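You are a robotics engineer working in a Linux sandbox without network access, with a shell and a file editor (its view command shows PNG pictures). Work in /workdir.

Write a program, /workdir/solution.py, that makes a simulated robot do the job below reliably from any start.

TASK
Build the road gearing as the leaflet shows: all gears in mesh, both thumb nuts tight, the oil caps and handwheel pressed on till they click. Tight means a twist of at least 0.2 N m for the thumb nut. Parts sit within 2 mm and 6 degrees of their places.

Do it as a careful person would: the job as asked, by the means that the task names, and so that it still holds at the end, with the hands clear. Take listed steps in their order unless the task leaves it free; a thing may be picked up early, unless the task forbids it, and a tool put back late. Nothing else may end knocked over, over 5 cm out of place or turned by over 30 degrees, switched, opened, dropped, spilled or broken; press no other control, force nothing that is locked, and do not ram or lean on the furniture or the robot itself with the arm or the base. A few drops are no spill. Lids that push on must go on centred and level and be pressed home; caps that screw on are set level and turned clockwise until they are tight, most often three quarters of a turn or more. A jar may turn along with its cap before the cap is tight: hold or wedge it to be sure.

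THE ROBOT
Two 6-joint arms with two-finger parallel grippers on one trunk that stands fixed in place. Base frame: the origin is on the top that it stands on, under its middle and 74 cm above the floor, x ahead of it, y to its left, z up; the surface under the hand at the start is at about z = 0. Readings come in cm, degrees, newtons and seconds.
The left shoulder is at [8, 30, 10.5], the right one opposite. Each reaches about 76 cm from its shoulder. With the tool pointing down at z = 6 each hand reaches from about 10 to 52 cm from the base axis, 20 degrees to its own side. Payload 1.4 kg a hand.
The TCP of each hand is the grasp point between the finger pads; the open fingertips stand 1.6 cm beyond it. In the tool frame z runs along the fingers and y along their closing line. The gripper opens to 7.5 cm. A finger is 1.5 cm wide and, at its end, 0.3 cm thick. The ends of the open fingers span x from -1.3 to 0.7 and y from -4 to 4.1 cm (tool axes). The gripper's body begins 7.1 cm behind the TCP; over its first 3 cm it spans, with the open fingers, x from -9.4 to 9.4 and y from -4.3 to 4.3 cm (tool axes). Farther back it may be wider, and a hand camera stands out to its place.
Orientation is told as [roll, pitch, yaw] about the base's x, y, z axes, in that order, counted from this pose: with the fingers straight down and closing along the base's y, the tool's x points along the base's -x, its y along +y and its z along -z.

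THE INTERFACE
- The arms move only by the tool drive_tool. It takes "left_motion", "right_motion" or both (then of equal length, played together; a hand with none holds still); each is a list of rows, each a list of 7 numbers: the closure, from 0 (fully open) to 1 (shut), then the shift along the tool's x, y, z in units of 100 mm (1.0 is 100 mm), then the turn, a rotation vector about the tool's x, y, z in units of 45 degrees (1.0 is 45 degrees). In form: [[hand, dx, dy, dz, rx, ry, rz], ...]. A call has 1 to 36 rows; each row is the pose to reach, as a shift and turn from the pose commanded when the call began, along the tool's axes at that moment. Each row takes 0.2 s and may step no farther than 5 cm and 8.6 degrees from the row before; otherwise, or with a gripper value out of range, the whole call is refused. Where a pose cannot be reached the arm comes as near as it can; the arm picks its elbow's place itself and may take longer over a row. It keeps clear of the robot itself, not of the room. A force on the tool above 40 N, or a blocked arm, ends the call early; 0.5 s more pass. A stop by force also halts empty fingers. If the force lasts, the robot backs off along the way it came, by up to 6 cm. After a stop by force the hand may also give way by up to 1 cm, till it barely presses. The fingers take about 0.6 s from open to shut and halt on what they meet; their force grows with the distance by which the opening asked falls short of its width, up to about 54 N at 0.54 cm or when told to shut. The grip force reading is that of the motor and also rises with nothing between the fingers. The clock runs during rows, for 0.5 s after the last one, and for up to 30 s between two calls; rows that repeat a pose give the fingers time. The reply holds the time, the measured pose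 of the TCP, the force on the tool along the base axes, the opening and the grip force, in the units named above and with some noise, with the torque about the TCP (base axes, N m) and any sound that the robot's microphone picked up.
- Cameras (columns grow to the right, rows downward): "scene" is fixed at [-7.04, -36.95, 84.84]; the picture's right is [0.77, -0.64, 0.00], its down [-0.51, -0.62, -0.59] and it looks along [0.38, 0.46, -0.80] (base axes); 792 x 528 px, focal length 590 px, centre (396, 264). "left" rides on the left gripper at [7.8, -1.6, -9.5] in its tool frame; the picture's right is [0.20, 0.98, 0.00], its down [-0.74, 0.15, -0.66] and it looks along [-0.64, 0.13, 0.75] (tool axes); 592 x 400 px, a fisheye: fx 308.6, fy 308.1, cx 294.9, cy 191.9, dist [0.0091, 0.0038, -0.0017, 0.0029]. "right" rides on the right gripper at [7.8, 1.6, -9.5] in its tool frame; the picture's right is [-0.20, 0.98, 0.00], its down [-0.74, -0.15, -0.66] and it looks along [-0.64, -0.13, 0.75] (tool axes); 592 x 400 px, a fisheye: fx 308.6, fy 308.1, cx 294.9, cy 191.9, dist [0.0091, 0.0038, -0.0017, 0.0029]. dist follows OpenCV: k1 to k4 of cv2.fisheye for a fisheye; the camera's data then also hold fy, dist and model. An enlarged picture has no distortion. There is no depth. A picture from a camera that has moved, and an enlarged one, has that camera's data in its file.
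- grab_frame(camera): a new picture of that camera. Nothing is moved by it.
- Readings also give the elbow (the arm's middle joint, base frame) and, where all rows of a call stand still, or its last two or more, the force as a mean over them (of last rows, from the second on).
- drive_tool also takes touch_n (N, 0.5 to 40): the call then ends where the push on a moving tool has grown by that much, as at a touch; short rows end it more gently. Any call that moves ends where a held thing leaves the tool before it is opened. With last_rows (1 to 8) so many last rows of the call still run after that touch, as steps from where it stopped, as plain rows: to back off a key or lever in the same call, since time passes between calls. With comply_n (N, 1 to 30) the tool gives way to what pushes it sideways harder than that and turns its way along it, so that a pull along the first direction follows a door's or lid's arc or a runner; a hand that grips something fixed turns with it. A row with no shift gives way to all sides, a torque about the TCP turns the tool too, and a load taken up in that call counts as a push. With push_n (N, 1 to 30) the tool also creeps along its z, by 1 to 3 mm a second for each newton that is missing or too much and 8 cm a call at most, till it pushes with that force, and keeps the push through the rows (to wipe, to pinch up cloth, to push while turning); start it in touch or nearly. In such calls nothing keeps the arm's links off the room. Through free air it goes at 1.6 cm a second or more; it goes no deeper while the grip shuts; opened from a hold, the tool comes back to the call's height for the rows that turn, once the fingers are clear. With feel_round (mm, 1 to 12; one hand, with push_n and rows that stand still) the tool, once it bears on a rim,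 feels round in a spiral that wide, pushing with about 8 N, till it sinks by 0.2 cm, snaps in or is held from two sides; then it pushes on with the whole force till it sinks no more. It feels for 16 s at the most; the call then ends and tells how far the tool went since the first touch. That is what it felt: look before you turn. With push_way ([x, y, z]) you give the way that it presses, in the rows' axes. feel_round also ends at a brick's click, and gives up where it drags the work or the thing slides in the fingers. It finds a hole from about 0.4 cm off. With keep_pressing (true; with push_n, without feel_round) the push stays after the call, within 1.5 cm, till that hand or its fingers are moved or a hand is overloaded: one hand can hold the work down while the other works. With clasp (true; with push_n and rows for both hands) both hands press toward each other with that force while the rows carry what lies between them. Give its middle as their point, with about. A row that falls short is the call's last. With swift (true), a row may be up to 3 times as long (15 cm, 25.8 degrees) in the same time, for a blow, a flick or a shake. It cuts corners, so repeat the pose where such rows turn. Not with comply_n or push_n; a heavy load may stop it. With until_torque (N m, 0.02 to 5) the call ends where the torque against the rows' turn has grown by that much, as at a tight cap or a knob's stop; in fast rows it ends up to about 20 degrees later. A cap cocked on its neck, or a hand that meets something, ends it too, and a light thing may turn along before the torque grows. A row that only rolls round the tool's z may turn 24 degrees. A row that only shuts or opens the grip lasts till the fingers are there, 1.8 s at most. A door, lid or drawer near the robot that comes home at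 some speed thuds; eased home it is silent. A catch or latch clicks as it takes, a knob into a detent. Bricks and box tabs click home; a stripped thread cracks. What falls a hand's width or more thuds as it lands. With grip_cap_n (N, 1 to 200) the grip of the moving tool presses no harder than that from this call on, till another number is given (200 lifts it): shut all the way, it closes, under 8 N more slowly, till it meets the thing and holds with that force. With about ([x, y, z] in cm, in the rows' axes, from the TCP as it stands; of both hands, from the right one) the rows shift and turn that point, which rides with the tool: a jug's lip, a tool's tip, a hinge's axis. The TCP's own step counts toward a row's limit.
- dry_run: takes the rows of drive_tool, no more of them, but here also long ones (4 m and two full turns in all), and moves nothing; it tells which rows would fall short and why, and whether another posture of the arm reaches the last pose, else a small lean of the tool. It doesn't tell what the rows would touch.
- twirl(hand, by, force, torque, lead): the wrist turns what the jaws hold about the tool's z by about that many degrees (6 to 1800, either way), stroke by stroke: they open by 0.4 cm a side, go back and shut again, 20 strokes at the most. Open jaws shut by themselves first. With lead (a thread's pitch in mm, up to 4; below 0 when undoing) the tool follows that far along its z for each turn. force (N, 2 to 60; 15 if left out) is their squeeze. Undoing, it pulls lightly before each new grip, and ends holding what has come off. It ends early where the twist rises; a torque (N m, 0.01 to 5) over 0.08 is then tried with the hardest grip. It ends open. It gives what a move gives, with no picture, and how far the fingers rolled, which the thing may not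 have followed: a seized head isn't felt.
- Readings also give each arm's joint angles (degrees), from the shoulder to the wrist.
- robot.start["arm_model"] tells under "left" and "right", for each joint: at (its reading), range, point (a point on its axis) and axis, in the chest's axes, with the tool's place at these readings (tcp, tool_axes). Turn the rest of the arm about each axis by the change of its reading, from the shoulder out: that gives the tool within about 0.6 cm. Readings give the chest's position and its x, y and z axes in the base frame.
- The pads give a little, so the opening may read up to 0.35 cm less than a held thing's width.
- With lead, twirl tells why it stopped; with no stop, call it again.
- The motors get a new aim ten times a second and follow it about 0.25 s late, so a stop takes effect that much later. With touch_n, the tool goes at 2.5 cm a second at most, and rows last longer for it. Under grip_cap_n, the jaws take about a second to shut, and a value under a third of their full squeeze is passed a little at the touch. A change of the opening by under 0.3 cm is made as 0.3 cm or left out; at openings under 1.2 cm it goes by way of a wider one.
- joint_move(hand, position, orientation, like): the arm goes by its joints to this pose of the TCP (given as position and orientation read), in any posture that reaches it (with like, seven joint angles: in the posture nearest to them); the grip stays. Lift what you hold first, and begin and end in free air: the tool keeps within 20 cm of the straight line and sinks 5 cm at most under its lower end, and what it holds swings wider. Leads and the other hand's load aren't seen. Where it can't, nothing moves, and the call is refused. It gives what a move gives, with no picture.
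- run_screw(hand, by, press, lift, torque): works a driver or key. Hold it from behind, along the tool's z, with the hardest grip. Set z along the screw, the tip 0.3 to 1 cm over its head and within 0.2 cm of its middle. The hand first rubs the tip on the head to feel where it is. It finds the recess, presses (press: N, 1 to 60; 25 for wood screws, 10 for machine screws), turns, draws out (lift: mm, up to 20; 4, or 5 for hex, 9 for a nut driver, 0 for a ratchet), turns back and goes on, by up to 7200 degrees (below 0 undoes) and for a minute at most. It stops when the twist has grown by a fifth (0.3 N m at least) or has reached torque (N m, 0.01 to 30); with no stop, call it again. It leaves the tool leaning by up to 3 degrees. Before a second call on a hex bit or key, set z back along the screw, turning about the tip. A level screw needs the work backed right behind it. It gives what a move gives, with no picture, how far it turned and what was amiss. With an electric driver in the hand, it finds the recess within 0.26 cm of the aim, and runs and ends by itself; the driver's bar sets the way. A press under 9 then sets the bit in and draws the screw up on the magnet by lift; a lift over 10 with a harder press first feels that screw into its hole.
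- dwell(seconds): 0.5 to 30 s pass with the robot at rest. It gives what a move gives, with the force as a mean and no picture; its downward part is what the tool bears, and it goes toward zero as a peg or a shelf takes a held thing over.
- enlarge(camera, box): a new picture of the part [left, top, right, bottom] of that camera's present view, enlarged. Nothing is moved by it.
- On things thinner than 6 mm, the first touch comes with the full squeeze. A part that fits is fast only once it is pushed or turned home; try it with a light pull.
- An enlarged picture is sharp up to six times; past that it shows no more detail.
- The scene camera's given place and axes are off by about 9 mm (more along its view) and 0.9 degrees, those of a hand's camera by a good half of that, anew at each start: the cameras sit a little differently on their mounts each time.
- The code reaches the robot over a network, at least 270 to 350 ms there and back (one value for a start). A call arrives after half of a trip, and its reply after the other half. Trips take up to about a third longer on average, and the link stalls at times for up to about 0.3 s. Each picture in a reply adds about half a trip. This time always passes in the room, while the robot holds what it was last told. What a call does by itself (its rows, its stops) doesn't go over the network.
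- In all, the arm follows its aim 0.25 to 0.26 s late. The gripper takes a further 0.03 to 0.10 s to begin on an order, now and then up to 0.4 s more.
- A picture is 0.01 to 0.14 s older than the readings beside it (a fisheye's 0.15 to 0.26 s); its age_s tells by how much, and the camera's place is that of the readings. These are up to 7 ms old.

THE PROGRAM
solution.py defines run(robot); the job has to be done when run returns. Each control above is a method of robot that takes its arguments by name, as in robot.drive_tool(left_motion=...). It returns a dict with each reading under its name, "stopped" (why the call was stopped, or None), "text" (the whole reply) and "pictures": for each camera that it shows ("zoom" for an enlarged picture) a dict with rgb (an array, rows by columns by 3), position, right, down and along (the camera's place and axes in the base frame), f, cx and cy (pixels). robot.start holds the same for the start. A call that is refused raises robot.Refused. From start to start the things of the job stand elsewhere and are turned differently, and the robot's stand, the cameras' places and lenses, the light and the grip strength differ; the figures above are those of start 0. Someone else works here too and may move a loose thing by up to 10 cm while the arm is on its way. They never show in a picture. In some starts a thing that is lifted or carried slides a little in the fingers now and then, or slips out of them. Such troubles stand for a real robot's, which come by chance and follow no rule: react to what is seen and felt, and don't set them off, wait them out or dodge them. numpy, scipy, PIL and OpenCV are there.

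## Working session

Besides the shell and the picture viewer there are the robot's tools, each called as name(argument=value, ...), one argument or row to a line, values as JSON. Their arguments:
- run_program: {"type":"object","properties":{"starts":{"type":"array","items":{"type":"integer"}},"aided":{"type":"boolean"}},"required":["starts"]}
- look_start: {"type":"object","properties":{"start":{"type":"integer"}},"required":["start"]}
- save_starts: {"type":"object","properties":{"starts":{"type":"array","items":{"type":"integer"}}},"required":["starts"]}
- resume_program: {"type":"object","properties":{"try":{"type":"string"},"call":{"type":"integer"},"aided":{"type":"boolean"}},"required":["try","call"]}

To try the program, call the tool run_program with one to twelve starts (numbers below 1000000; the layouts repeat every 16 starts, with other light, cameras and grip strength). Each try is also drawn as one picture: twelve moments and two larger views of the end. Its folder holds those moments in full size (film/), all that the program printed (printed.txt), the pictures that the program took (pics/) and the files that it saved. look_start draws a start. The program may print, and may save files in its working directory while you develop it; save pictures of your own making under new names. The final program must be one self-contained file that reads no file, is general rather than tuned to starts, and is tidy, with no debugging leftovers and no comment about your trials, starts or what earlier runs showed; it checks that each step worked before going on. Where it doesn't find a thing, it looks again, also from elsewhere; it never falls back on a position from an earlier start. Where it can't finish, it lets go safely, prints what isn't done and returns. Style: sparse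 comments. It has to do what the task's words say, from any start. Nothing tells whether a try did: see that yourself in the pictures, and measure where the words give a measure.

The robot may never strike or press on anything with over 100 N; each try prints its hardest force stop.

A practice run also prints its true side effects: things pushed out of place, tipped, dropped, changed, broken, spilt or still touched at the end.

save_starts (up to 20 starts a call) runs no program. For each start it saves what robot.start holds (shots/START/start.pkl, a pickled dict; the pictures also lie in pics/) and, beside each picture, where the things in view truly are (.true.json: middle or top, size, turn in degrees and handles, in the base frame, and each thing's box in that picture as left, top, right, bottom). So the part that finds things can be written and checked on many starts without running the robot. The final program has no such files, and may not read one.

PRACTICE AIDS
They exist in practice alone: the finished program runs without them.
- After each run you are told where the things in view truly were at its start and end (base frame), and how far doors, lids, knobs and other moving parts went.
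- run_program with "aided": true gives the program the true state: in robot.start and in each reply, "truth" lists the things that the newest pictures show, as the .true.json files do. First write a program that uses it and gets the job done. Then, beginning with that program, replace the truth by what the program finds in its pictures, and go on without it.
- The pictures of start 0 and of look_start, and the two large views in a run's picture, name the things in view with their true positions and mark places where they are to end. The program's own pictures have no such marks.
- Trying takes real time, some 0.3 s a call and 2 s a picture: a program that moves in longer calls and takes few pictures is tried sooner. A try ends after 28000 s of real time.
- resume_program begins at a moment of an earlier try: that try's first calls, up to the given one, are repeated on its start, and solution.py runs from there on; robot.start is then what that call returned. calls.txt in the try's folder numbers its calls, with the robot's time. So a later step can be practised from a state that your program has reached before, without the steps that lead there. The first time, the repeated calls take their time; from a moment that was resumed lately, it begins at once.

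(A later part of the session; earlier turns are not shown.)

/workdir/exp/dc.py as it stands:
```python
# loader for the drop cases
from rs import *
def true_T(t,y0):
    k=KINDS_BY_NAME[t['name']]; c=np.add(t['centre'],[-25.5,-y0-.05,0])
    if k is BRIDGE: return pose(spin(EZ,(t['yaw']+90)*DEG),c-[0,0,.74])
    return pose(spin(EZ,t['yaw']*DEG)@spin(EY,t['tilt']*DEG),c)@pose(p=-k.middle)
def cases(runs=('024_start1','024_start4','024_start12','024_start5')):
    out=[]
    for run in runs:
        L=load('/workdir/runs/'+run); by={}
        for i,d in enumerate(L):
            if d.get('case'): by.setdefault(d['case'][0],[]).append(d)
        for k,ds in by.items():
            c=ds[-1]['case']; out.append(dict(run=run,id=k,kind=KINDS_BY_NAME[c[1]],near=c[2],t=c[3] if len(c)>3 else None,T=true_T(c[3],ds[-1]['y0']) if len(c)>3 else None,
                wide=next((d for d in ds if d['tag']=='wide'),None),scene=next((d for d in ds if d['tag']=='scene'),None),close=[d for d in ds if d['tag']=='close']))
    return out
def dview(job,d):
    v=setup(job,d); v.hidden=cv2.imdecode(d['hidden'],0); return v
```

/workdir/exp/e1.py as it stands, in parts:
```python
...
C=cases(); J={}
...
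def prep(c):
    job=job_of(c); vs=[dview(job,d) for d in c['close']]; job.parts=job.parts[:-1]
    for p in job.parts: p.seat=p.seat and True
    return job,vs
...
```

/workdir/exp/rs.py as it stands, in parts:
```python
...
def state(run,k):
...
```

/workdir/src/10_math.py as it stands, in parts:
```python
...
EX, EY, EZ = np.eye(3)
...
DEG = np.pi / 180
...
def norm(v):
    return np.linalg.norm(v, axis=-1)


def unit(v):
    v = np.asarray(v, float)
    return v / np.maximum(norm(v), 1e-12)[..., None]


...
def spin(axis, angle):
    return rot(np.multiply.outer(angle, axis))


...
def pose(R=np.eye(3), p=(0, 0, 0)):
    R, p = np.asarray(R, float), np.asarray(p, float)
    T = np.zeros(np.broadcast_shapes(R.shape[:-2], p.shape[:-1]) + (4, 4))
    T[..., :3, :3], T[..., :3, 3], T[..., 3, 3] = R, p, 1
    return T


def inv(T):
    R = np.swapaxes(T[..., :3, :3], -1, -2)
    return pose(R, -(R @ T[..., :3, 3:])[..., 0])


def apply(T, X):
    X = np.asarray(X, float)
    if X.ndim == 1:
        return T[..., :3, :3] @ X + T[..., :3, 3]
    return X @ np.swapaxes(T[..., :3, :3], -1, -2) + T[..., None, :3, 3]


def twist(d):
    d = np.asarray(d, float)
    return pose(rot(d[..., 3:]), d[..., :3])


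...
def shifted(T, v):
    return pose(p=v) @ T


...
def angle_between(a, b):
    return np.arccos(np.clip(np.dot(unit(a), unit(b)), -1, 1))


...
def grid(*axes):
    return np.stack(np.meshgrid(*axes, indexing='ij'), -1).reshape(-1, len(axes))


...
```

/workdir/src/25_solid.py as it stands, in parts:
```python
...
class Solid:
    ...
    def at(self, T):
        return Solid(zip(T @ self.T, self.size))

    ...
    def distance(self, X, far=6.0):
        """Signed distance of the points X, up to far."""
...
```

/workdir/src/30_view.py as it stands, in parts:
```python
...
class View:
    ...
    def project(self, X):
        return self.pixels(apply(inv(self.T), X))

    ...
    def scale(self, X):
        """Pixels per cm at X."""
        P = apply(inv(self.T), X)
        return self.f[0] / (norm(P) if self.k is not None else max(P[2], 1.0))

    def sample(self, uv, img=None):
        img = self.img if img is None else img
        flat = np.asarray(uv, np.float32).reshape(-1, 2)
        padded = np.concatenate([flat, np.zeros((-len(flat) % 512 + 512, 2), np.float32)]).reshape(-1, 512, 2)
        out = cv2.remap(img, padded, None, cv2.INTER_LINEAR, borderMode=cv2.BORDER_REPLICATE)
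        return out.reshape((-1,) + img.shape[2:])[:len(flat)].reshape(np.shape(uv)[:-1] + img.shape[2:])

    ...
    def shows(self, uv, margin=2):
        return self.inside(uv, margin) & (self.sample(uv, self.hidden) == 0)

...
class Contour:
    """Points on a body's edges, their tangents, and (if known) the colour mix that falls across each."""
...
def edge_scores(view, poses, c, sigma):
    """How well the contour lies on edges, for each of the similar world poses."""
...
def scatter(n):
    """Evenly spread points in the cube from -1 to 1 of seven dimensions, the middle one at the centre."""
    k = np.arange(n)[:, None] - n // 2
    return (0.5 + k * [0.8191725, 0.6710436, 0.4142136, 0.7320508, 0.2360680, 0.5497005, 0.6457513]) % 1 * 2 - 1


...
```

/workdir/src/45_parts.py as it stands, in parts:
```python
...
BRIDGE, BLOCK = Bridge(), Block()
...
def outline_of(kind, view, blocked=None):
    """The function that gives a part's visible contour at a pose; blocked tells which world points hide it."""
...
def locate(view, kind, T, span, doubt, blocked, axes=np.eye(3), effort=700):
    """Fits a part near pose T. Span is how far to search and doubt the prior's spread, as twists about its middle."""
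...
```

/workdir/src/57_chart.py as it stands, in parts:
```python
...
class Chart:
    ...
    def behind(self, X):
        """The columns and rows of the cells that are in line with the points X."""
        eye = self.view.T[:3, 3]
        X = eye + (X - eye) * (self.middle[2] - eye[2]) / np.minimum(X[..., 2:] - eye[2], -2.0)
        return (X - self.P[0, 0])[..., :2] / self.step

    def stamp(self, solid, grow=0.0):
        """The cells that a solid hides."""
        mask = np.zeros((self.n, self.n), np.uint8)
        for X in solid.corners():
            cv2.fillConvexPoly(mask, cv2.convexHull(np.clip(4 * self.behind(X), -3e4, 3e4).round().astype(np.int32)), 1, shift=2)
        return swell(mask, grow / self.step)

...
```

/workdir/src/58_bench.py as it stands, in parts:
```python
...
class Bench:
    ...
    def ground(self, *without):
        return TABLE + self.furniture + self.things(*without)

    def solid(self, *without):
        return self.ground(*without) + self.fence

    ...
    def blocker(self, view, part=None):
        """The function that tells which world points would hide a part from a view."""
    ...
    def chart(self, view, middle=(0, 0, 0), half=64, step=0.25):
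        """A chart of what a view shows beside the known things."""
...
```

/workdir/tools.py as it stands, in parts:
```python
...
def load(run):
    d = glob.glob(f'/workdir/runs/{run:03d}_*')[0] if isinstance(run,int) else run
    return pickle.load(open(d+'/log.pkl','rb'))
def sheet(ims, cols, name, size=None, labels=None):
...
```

```bash
cd /workdir
(timeout 550 ./py exp/e1.py even > /tmp/e_a.txt 2>&1 & timeout 550 ./py exp/e1.py odd > /tmp/e_b.txt 2>&1; wait); sort -n /tmp/e_a.txt /tmp/e_b.txt > /tmp/e.txt; wc -l /tmp/e.txt; grep -v "ranks . 0 0 score 0.[5-9]" /tmp/e.txt | cut -c1-120
```

```text
87 /tmp/e.txt
0 pinion 0 ranks 0 0 0 score 0.48 0.74 err 0.08 0 wrong 0.22 0.57 t 3 1 1 
3 stub a 0 ranks -1 -1 -1 score 0.50 0.56 err 0.78 13 wrong 0.50 0.56 t 1 1 0 <<<<
9 double 140 ranks 0 0 0 score 0.33 0.92 err 0.30 4 wrong 0.11 0.71 t 3 1 1 
10 double 140 ranks 0 0 0 score 0.41 0.78 err 0.19 0 wrong 0.14 0.71 t 3 1 1 
12 pillar 90 ranks 1 -1 -1 score 0.68 1.01 err 0.74 0 wrong 0.68 1.01 t 1 1 0 <<<<
18 thumb  180 ranks 4 1 2 score 0.65 0.99 err 0.62 180 wrong 0.65 0.99 t 3 1 2 <<<<
21 oil ca 90 ranks 7 3 -1 score 0.28 0.68 err 0.45 61 wrong 0.28 0.68 t 3 1 3 <<<<
22 oil ca 90 ranks 13 -1 -1 score 0.36 0.81 err 0.22 83 wrong 0.36 0.81 t 3 1 3 <<<<
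26 stub a 90 ranks 3 2 0 score 0.61 0.90 err 0.12 0 wrong 0.57 0.91 t 1 1 0 
31 double 0 ranks 7 -1 -1 score 0.22 0.87 err 0.96 159 wrong 0.22 0.87 t 3 1 1 <<<<
32 double 0 ranks 6 -1 -1 score 0.19 0.88 err 0.93 156 wrong 0.19 0.88 t 3 1 1 <<<<
33 double 0 ranks 9 -1 -1 score 0.22 0.78 err 1.20 157 wrong 0.22 0.78 t 3 1 1 <<<<
34 double 0 ranks 5 -1 -1 score 0.24 0.79 err 1.22 167 wrong 0.24 0.79 t 3 1 1 <<<<
35 final  0 ranks 9 2 0 score 0.56 0.74 err 0.07 0 wrong 0.36 0.74 t 3 1 1 
36 final  0 ranks 2 1 0 score 0.58 0.79 err 0.02 0 wrong 0.34 0.74 t 3 1 1 
45 oil ca 90 ranks 5 5 5 score 0.35 0.84 err 0.34 65 wrong 0.35 0.84 t 3 1 2 <<<<
46 pinion 102 ranks 27 -1 -1 score 0.27 0.67 err 0.78 8 wrong 0.27 0.67 t 3 1 1 <<<<
47 stub a 0 ranks -1 -1 -1 score 0.33 0.47 err 5.81 31 wrong 0.33 0.47 t 1 1 1 <<<<
49 stub a 0 ranks -1 -1 -1 score 0.29 0.43 err 7.28 86 wrong 0.29 0.43 t 1 1 0 <<<<
55 double 0 ranks 5 5 0 score 0.41 0.76 err 0.36 8 wrong 0.18 0.81 t 3 1 1 
56 double 0 ranks 6 -1 -1 score 0.18 0.88 err 0.71 155 wrong 0.18 0.88 t 3 1 1 <<<<
57 double 21 ranks 6 -1 -1 score 0.67 0.77 err 2.36 139 wrong 0.67 0.77 t 3 1 1 <<<<
60 final  0 ranks 5 4 0 score 0.63 0.75 err 0.17 1 wrong 0.61 0.79 t 3 1 1 
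61 final  0 ranks 4 1 1 score 0.61 0.80 err 1.32 179 wrong 0.61 0.80 t 3 1 1 <<<<
66 thumb  180 ranks 3 3 3 score 0.67 1.04 err 0.52 179 wrong 0.67 1.04 t 3 1 2 <<<<
72 oil ca 90 ranks 13 -1 -1 score 0.40 0.76 err 0.29 82 wrong 0.40 0.76 t 3 1 3 <<<<
73 oil ca 90 ranks 10 5 5 score 0.37 0.74 err 0.39 85 wrong 0.37 0.74 t 3 1 3 <<<<
74 oil ca 90 ranks 16 5 0 score 0.48 0.66 err 0.32 0 wrong 0.33 0.78 t 3 1 2 
76 stub a 90 ranks 0 0 0 score 0.48 0.82 err 0.07 0 wrong 0.35 0.74 t 2 1 0 
77 stub a 90 ranks 0 0 0 score 0.45 0.82 err 0.12 1 wrong 0.38 0.68 t 1 1 0 
78 stub a 90 ranks 0 0 2 score 0.60 0.84 err 3.30 0 wrong 0.60 0.84 t 1 1 0 <<<<
82 tall s 90 ranks 1 0 0 score 0.43 0.66 err 0.16 0 wrong 0.32 0.65 t 1 1 2 
83 double 0 ranks 4 -1 -1 score 0.27 0.90 err 1.38 170 wrong 0.27 0.90 t 3 1 1 <<<<
84 double 0 ranks 6 -1 -1 score 0.22 0.86 err 1.06 157 wrong 0.22 0.86 t 3 1 1 <<<<
85 double 0 ranks 4 -1 -1 score 0.19 0.80 err 1.60 168 wrong 0.19 0.80 t 3 1 1 <<<<
86 double 8 ranks 5 4 1 score 0.31 0.84 err 2.14 159 wrong 0.31 0.84 t 3 1 1 <<<<
87 final  0 ranks 3 -1 0 score 0.49 0.74 err 0.29 0 wrong 0.26 0.75 t 3 1 1 
88 final  0 ranks 2 -1 1 score 0.50 0.70 err 1.27 179 wrong 0.50 0.70 t 3 1 1 <<<<
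89 final  0 ranks 4 -1 1 score 0.60 0.77 err 1.53 179 wrong 0.60 0.77 t 3 1 1 <<<<
91 pillar 90 ranks 2 0 0 score 0.46 0.71 err 0.52 3 wrong 0.23 0.48 t 2 1 1 
95 thumb  180 ranks 6 1 1 score 0.68 1.07 err 0.49 180 wrong 0.68 1.07 t 3 1 2 <<<<
96 thumb  180 ranks 0 5 1 score 0.55 0.79 err 1.04 164 wrong 0.55 0.79 t 3 1 1 <<<<
98 oil ca 90 ranks 13 4 0 score 0.47 0.77 err 0.18 1 wrong 0.37 0.86 t 3 1 2 
```

```bash
cd /workdir && cat > exp/e2.py <<'EOF'
import sys
from e1 import *
ims=[];lab=[]
for i in map(int,sys.argv[1].split()):
    c=C[i]; job,vs=prep(c); F=pickle.load(open(f'/tmp/e1_{i}.pkl','rb')); T=F[0][1]; kind=c['kind']
    for v in vs[:int(sys.argv[2]) if len(sys.argv)>2 else 3]:
        cen=apply(c['T'],kind.middle); uv=v.project(cen); r=(kind.extent+.8)*v.scale(cen); size=250; z=size/(2*r)
        M=np.array([[z,0,size/2-z*uv[0]],[0,z,size/2-z*uv[1]]]); im=cv2.warpAffine(np.clip(v.img,0,255).astype(np.uint8),M,(size,size),flags=cv2.INTER_CUBIC)
        for u in v.project(apply(T,outline_of(kind,v,job.blocker(v))(T).X)): cv2.circle(im,tuple(int(x*8) for x in M@[*u,1]),7,(0,255,255),-1,cv2.LINE_AA,3)
        cv2.circle(im,(size//2,size//2),3,(255,0,255),-1); ims.append(im); lab.append(f"{i} t{c['t']['tilt']}")
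sheet(ims,6,'a',None,lab)
EOF
./py exp/e2.py "18 95 21 72 46 57 12 31"
```

```text
(no output)
```

View /workdir/v/a.png

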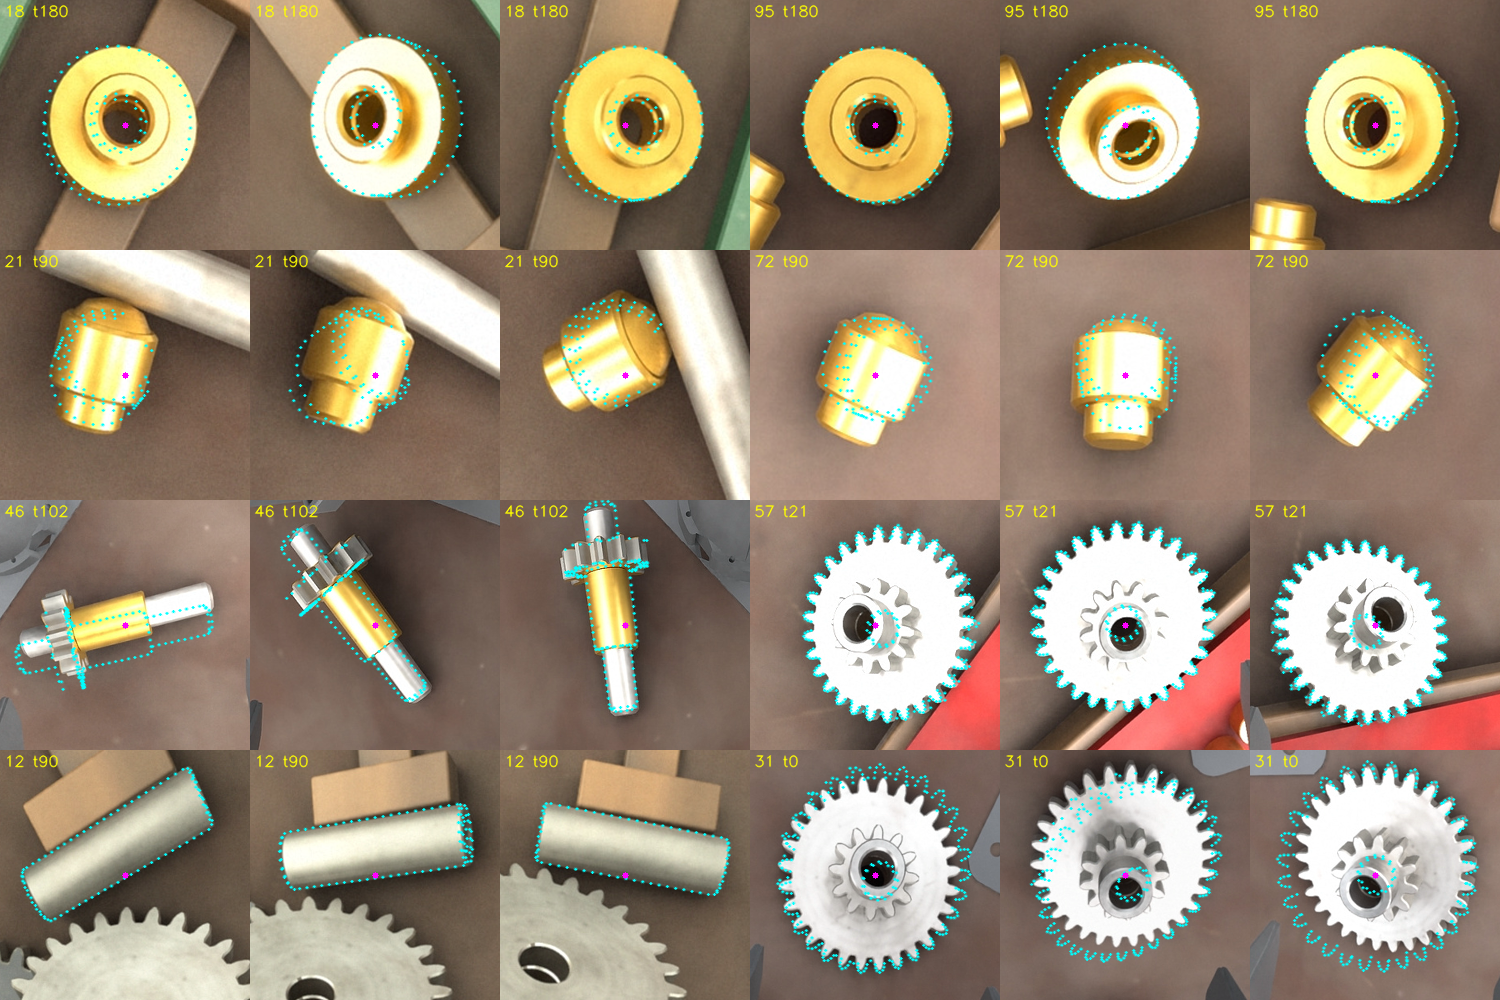

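```bash
cd /workdir && cat > src/59_stray.py <<'EOF'
# ---------------------------------------------------------------- parts in any posture

def all_postures(kind, n=220):
    """Poses round the origin with the part's axis pointing every way."""
    k = np.arange(n // 2 + 1 if kind.two_ended else n + 1)
    return pose(spin(EZ, 2.4 * k) @ spin(EY, np.arccos(1 - 2 * k / n))) @ pose(p=-kind.middle)


def overturned(kind, T):
    """The part's pose with its other end up and its widest stretch in the same place."""
    _, low, high = max(kind.drums)
    return T @ pose(spin(EX, np.pi), (low + high) * EZ)


def distinct(kind, scored, apart, angle, n):
    """The best n of some (score, pose) pairs that differ in place or posture."""
    kept = []
    for score, T in sorted(scored, key=lambda s: -s[0]):
        if len(kept) < n and all(norm(apply(T - S, kind.middle)) > apart or angle_between(T[:3, 2], S[:3, 2]) > angle for _, S in kept):
            kept.append((score, T))
    return kept


class Clue:
    """What one view tells of where a part of some kind is."""

    def __init__(self, bench, view, kind, target, reach):
        self.view, self.kind, self.blocked = view, kind, bench.blocker(view)
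        self.chart = chart = bench.chart(view, target, reach + kind.extent + 3, 0.1)
        colour = np.max([chart.shows[c] * (0.4 if c == 'bright' else 1) for c in kind.colours], 0)
        alike = sum((p.kind.solid.at(p.T) for p in bench.parts if set(p.kind.colours) & set(kind.colours)), bench.marks)
        colour = np.where(chart.stamp(alike, 0.2), 0.5 * colour, colour)
        self.colour = np.float32(np.where(view.shows(view.project(chart.P)), colour, 0.3))
        self.usual = {k: np.mean([len(outline_of(k, view)(T).X) for T in shifted(all_postures(kind, 8), target)]) + 1 for k in (kind, kind.blurred)}

    def colour_at(self, X, blur=0.0):
        return self.view.sample(self.chart.behind(X), cv2.GaussianBlur(self.colour, (0, 0), blur / self.chart.step) if blur else self.colour)

    def merits(self, kind, poses, blur, blocked=None):
        """For each of some similar poses: the edges that it explains, and how much more of the part's colour lies inside it than round it."""
        T = poses[len(poses) // 2]
        c = outline_of(kind, self.view, blocked)(T)
        if len(c.X) < 8:
            return np.zeros(len(poses))
        some = np.argsort(scatter(len(c.X))[:, 0])[:60 if len(poses) > 1 else None]
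        X, D = c.X[some], c.D[some]
        edges = edge_scores(self.view, poses, Contour(X, D), blur * self.view.scale(T[:3, 3]))
        ray = unit(X - apply(inv(T), self.view.T[:3, 3]))
        beside = X + np.array([-1, 1])[:, None, None] * max(1.5 * blur, 0.2) * unit(np.cross(D, ray))
        covered = (kind.solid.distance(beside[:, :, None] + np.linspace(-2, 2, 17)[:, None] * kind.radius * ray[:, None], 0.1) < 0.05).any(2)
        weight = np.where(covered, 1 / max(covered.sum(), 1), -1 / max((~covered).sum(), 1))
        return (edges - 0.15) * (len(c.X) / self.usual[kind]) ** GAMMA + COLOUR * self.colour_at(apply(poses, beside.reshape(-1, 3))) @ weight.ravel()


GAMMA, COLOUR = 0.7, 0.6


def rough_poses(clues, kind, target, reach, ground):
    """Poses within reach of the target in which a part rests on the ground and matches all clues, the best first."""
    step = float(np.clip(kind.extent / 8, 0.22, 0.36))
    across, up = np.arange(-reach - kind.extent - 1, reach + kind.extent + 1, step), np.arange(-5, 18, step)
    P = grid(target[0] + across, target[1] + across, up)
    gap, strides = ground.distance(P, kind.extent + 1), [len(across) * len(up), len(up), 1]
    centres = np.flatnonzero((gap < kind.extent + 0.4) & (P[:, 2] > 0.2) & (P[:, 2] < 13) & (np.abs(P - target)[:, :2].max(1) < reach))
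    colour = sum(clue.colour_at(P[centres], 0.5 * kind.radius) for clue in clues)
    centres, found = centres[np.argsort(9 * (gap[centres] < -0.7) - colour)[:4000]], []
    for T in all_postures(kind):
        least = gap[centres[:, None] + np.round(apply(T, kind.skin[1:]) / step).astype(int) @ strides].min(1)
        poses = shifted(T, P[centres[(least > -0.5) & (least < 0.6)][:400]])
        if len(poses) > 1:
            merits = sum(clue.merits(kind.blurred, poses, 0.8 * step) for clue in clues)
            found += [(merits[k], poses[k]) for k in np.argsort(-merits)[:2]]
    return distinct(kind, found, 0.8, 25 * DEG, 24)


def misfit(kind, poses, ground):
    """How far a part sinks into the ground or floats over it, beyond what is in doubt."""
    return np.maximum(np.abs(ground.distance(apply(poses, kind.skin[1:]), 2.0).min(-1) - 0.1) - 0.45, 0)


def polished(clues, kind, T, ground):
    """The pose near T that matches all clues best, with its merit."""
    for size in (0.45, 0.3, 0.2, 0.13):
        d = scatter(201)[:, :6] * size * np.array([1, 1, 1, 1 / kind.extent, 1 / kind.extent, 0])
        poses = T @ pose(p=kind.middle) @ twist(d) @ pose(p=-kind.middle)
        blur = max(0.5 * size, 0.2 * bool(kind.wheels))
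        merits = np.mean([clue.merits(kind.blurred, poses, blur, clue.blocked) for clue in clues], 0) - misfit(kind, poses, ground)
        T = poses[merits.argmax()]
    return merits.max(), T


def fit_all(clues, kind, T, ground):
    """Fits a part to all views in turn, as each may be a little off in where it was taken from. Gives the merit and the pose."""
    doubt, merits = np.array([0.3, 0.3, 0.3, 0.15, 0.15, 0.15]), []
    for clue in clues * 2:
        T = locate(clue.view, kind, T, [0.25, 0.25, 0.2, 0, 0, 0], doubt, clue.blocked, effort=300).T
        doubt = np.maximum(0.7 * doubt, [0.15, 0.15, 0.1, 0.05, 0.05, 0.05])
        merits.append(clue.merits(kind, T[None], 0.04, clue.blocked)[0])
    return np.mean(merits[len(clues):]) - misfit(kind, T, ground), T
EOF
cat > exp/e1.py <<'EOF'
import sys
from dc import *
C=cases(); J={}
def job_of(c):
    if c['run'] not in J: J[c['run']]=state(c['run'],0)
    return J[c['run']]
def prep(c):
    job=job_of(c); vs=[dview(job,d) for d in c['close']]; job.parts=job.parts[:-1]
    return job,vs
def one(i,kind=None):
    c=C[i]; job,vs=prep(c); kind=kind or c['kind']; true=apply(c['T'],c['kind'].middle); t0=time.time()
    target=true*[1,1,0]+[1.5,-1,2]; clues=[Clue(job,v,kind,target,5) for v in vs]; G=job.ground()
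    R=rough_poses(clues,kind,target,5,G); t1=time.time()
    Pp=distinct(kind,[polished(clues,kind,T,G) for _,T in R],.5,20*DEG,5)
    Pp+=[polished(clues,kind,overturned(kind,T),G) for _,T in Pp[:2] if not kind.two_ended]; t2=time.time()
    F=[(*fit_all(clues,kind,T,G),m) for m,T in Pp]; t3=time.time()
    def ok(T):
        tilt=np.degrees(np.arccos(T[2,2].clip(-1,1))); e=abs(tilt-c['t']['tilt'])
        return norm(apply(T,kind.middle)-true), min(e,abs(180-tilt-c['t']['tilt'])) if kind.two_ended else e
    def good(T): return ok(T)[0]<.85 and ok(T)[1]<20
    def rank(L): return next((k for k,x in enumerate(L) if good(x[1])),-1)
    F.sort(key=lambda f:-f[0]-.5*f[2])
    if not F: print(i,'nothing'); return
    d,e=ok(F[0][1]); wrong=[f for f in F if not good(f[1])]; right=[f for f in F if good(f[1])]
    print(i,kind.name[:6],c['t']['tilt'],'ranks',rank(R),rank(Pp),rank(F),'err %.2f %.0f'%(d,e),'right %.2f %.2f'%(right[0][0],right[0][2]) if right else '','wrong %.2f %.2f'%(wrong[0][0],wrong[0][2]) if wrong else '','t %.0f'%(t3-t0),'<<<<' if rank(F) else '<' if wrong and wrong[0][0]>right[0][0]-.06 or right[0][0]<.7 else '',flush=True)
    return vs,F
if __name__=='__main__':
    ids=[int(a) for a in sys.argv[1:] if a.isdigit()] or range(len(C))
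    if 'even' in sys.argv: ids=ids[::2]
    if 'odd' in sys.argv: ids=ids[1::2]
    for i in ids:
        if C[i]['close'] and C[i]['kind'] is not BRIDGE:
            r=one(i)
            if r: pickle.dump(r[1],open(f'/tmp/e1_{i}.pkl','wb'))
EOF
cat > e1 <<'EOF'
#!/bin/bash
cd /workdir; (timeout 570 ./py exp/e1.py even "$@" > /tmp/e_a.txt 2>&1 & timeout 570 ./py exp/e1.py odd "$@" > /tmp/e_b.txt 2>&1; wait); sort -n /tmp/e_a.txt /tmp/e_b.txt > /tmp/e.txt; wc -l < /tmp/e.txt; grep -E "<|rror" /tmp/e.txt | cut -c1-110
EOF
chmod +x e1; ./e1
```

```text
87
3 stub a 0 ranks -1 -1 -1 err 1.34 24  wrong 0.47 0.42 t 4 <<<<
4 stub a 90 ranks 0 1 1 err 2.12 0 right 0.84 0.82 wrong 0.83 0.86 t 4 <<<<
10 double 140 ranks 0 0 0 err 0.22 1 right 0.70 0.53 wrong 0.54 0.34 t 8 <
21 oil ca 90 ranks 8 -1 -1 err 0.51 86  wrong 0.34 0.42 t 10 <<<<
22 oil ca 90 ranks 10 -1 -1 err 0.17 85  wrong 0.57 0.66 t 9 <<<<
26 stub a 90 ranks 4 2 1 err 1.87 9 right 0.64 0.57 wrong 0.61 0.68 t 4 <<<<
46 pinion 102 ranks 0 0 0 err 0.75 1 right 0.59 0.54 wrong 0.16 0.32 t 7 <
47 stub a 0 ranks -1 -1 -1 err 1.44 16  wrong 0.30 0.30 t 5 <<<<
49 stub a 0 ranks -1 -1 -1 err 1.46 26  wrong 0.35 0.33 t 4 <<<<
72 oil ca 90 ranks 7 -1 -1 err 0.15 83  wrong 0.50 0.61 t 9 <<<<
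73 oil ca 90 ranks 3 -1 -1 err 0.17 71  wrong 0.51 0.62 t 9 <<<<
74 oil ca 90 ranks 11 3 0 err 0.32 0 right 0.70 0.57 wrong 0.65 0.66 t 9 <
76 stub a 90 ranks 0 0 0 err 0.02 0 right 0.54 0.61 wrong 0.25 0.46 t 4 <
77 stub a 90 ranks 0 0 0 err 0.13 1 right 0.48 0.59 wrong 0.36 0.44 t 4 <
78 stub a 90 ranks 0 0 0 err 0.30 0 right 0.75 0.78 wrong 0.72 0.72 t 4 <
82 tall s 90 ranks 3 0 0 err 0.16 0 right 0.70 0.52 wrong 0.56 0.49 t 5 <
86 double 8 ranks 0 0 0 err 0.28 1 right 0.81 0.74 wrong 0.85 0.65 t 7 <
96 thumb  180 ranks 0 0 0 err 0.46 3 right 0.62 0.60 wrong 0.32 0.63 t 7 <
98 oil ca 90 ranks 11 -1 -1 err 0.11 75  wrong 0.60 0.70 t 8 <<<<
```

```bash
cd /workdir && wc -l src/*.py
```

```text
   126 src/10_math.py
    43 src/20_kin.py
    96 src/25_solid.py
   204 src/30_view.py
    52 src/40_bed.py
   227 src/45_parts.py
   270 src/50_arm.py
   193 src/55_plan.py
    70 src/57_chart.py
   284 src/58_bench.py
    99 src/59_stray.py
   595 src/60_hands.py
   341 src/70_job.py
    48 src/base0.py
    62 src/cam.py
    56 src/kin0.py
  2766 total
```

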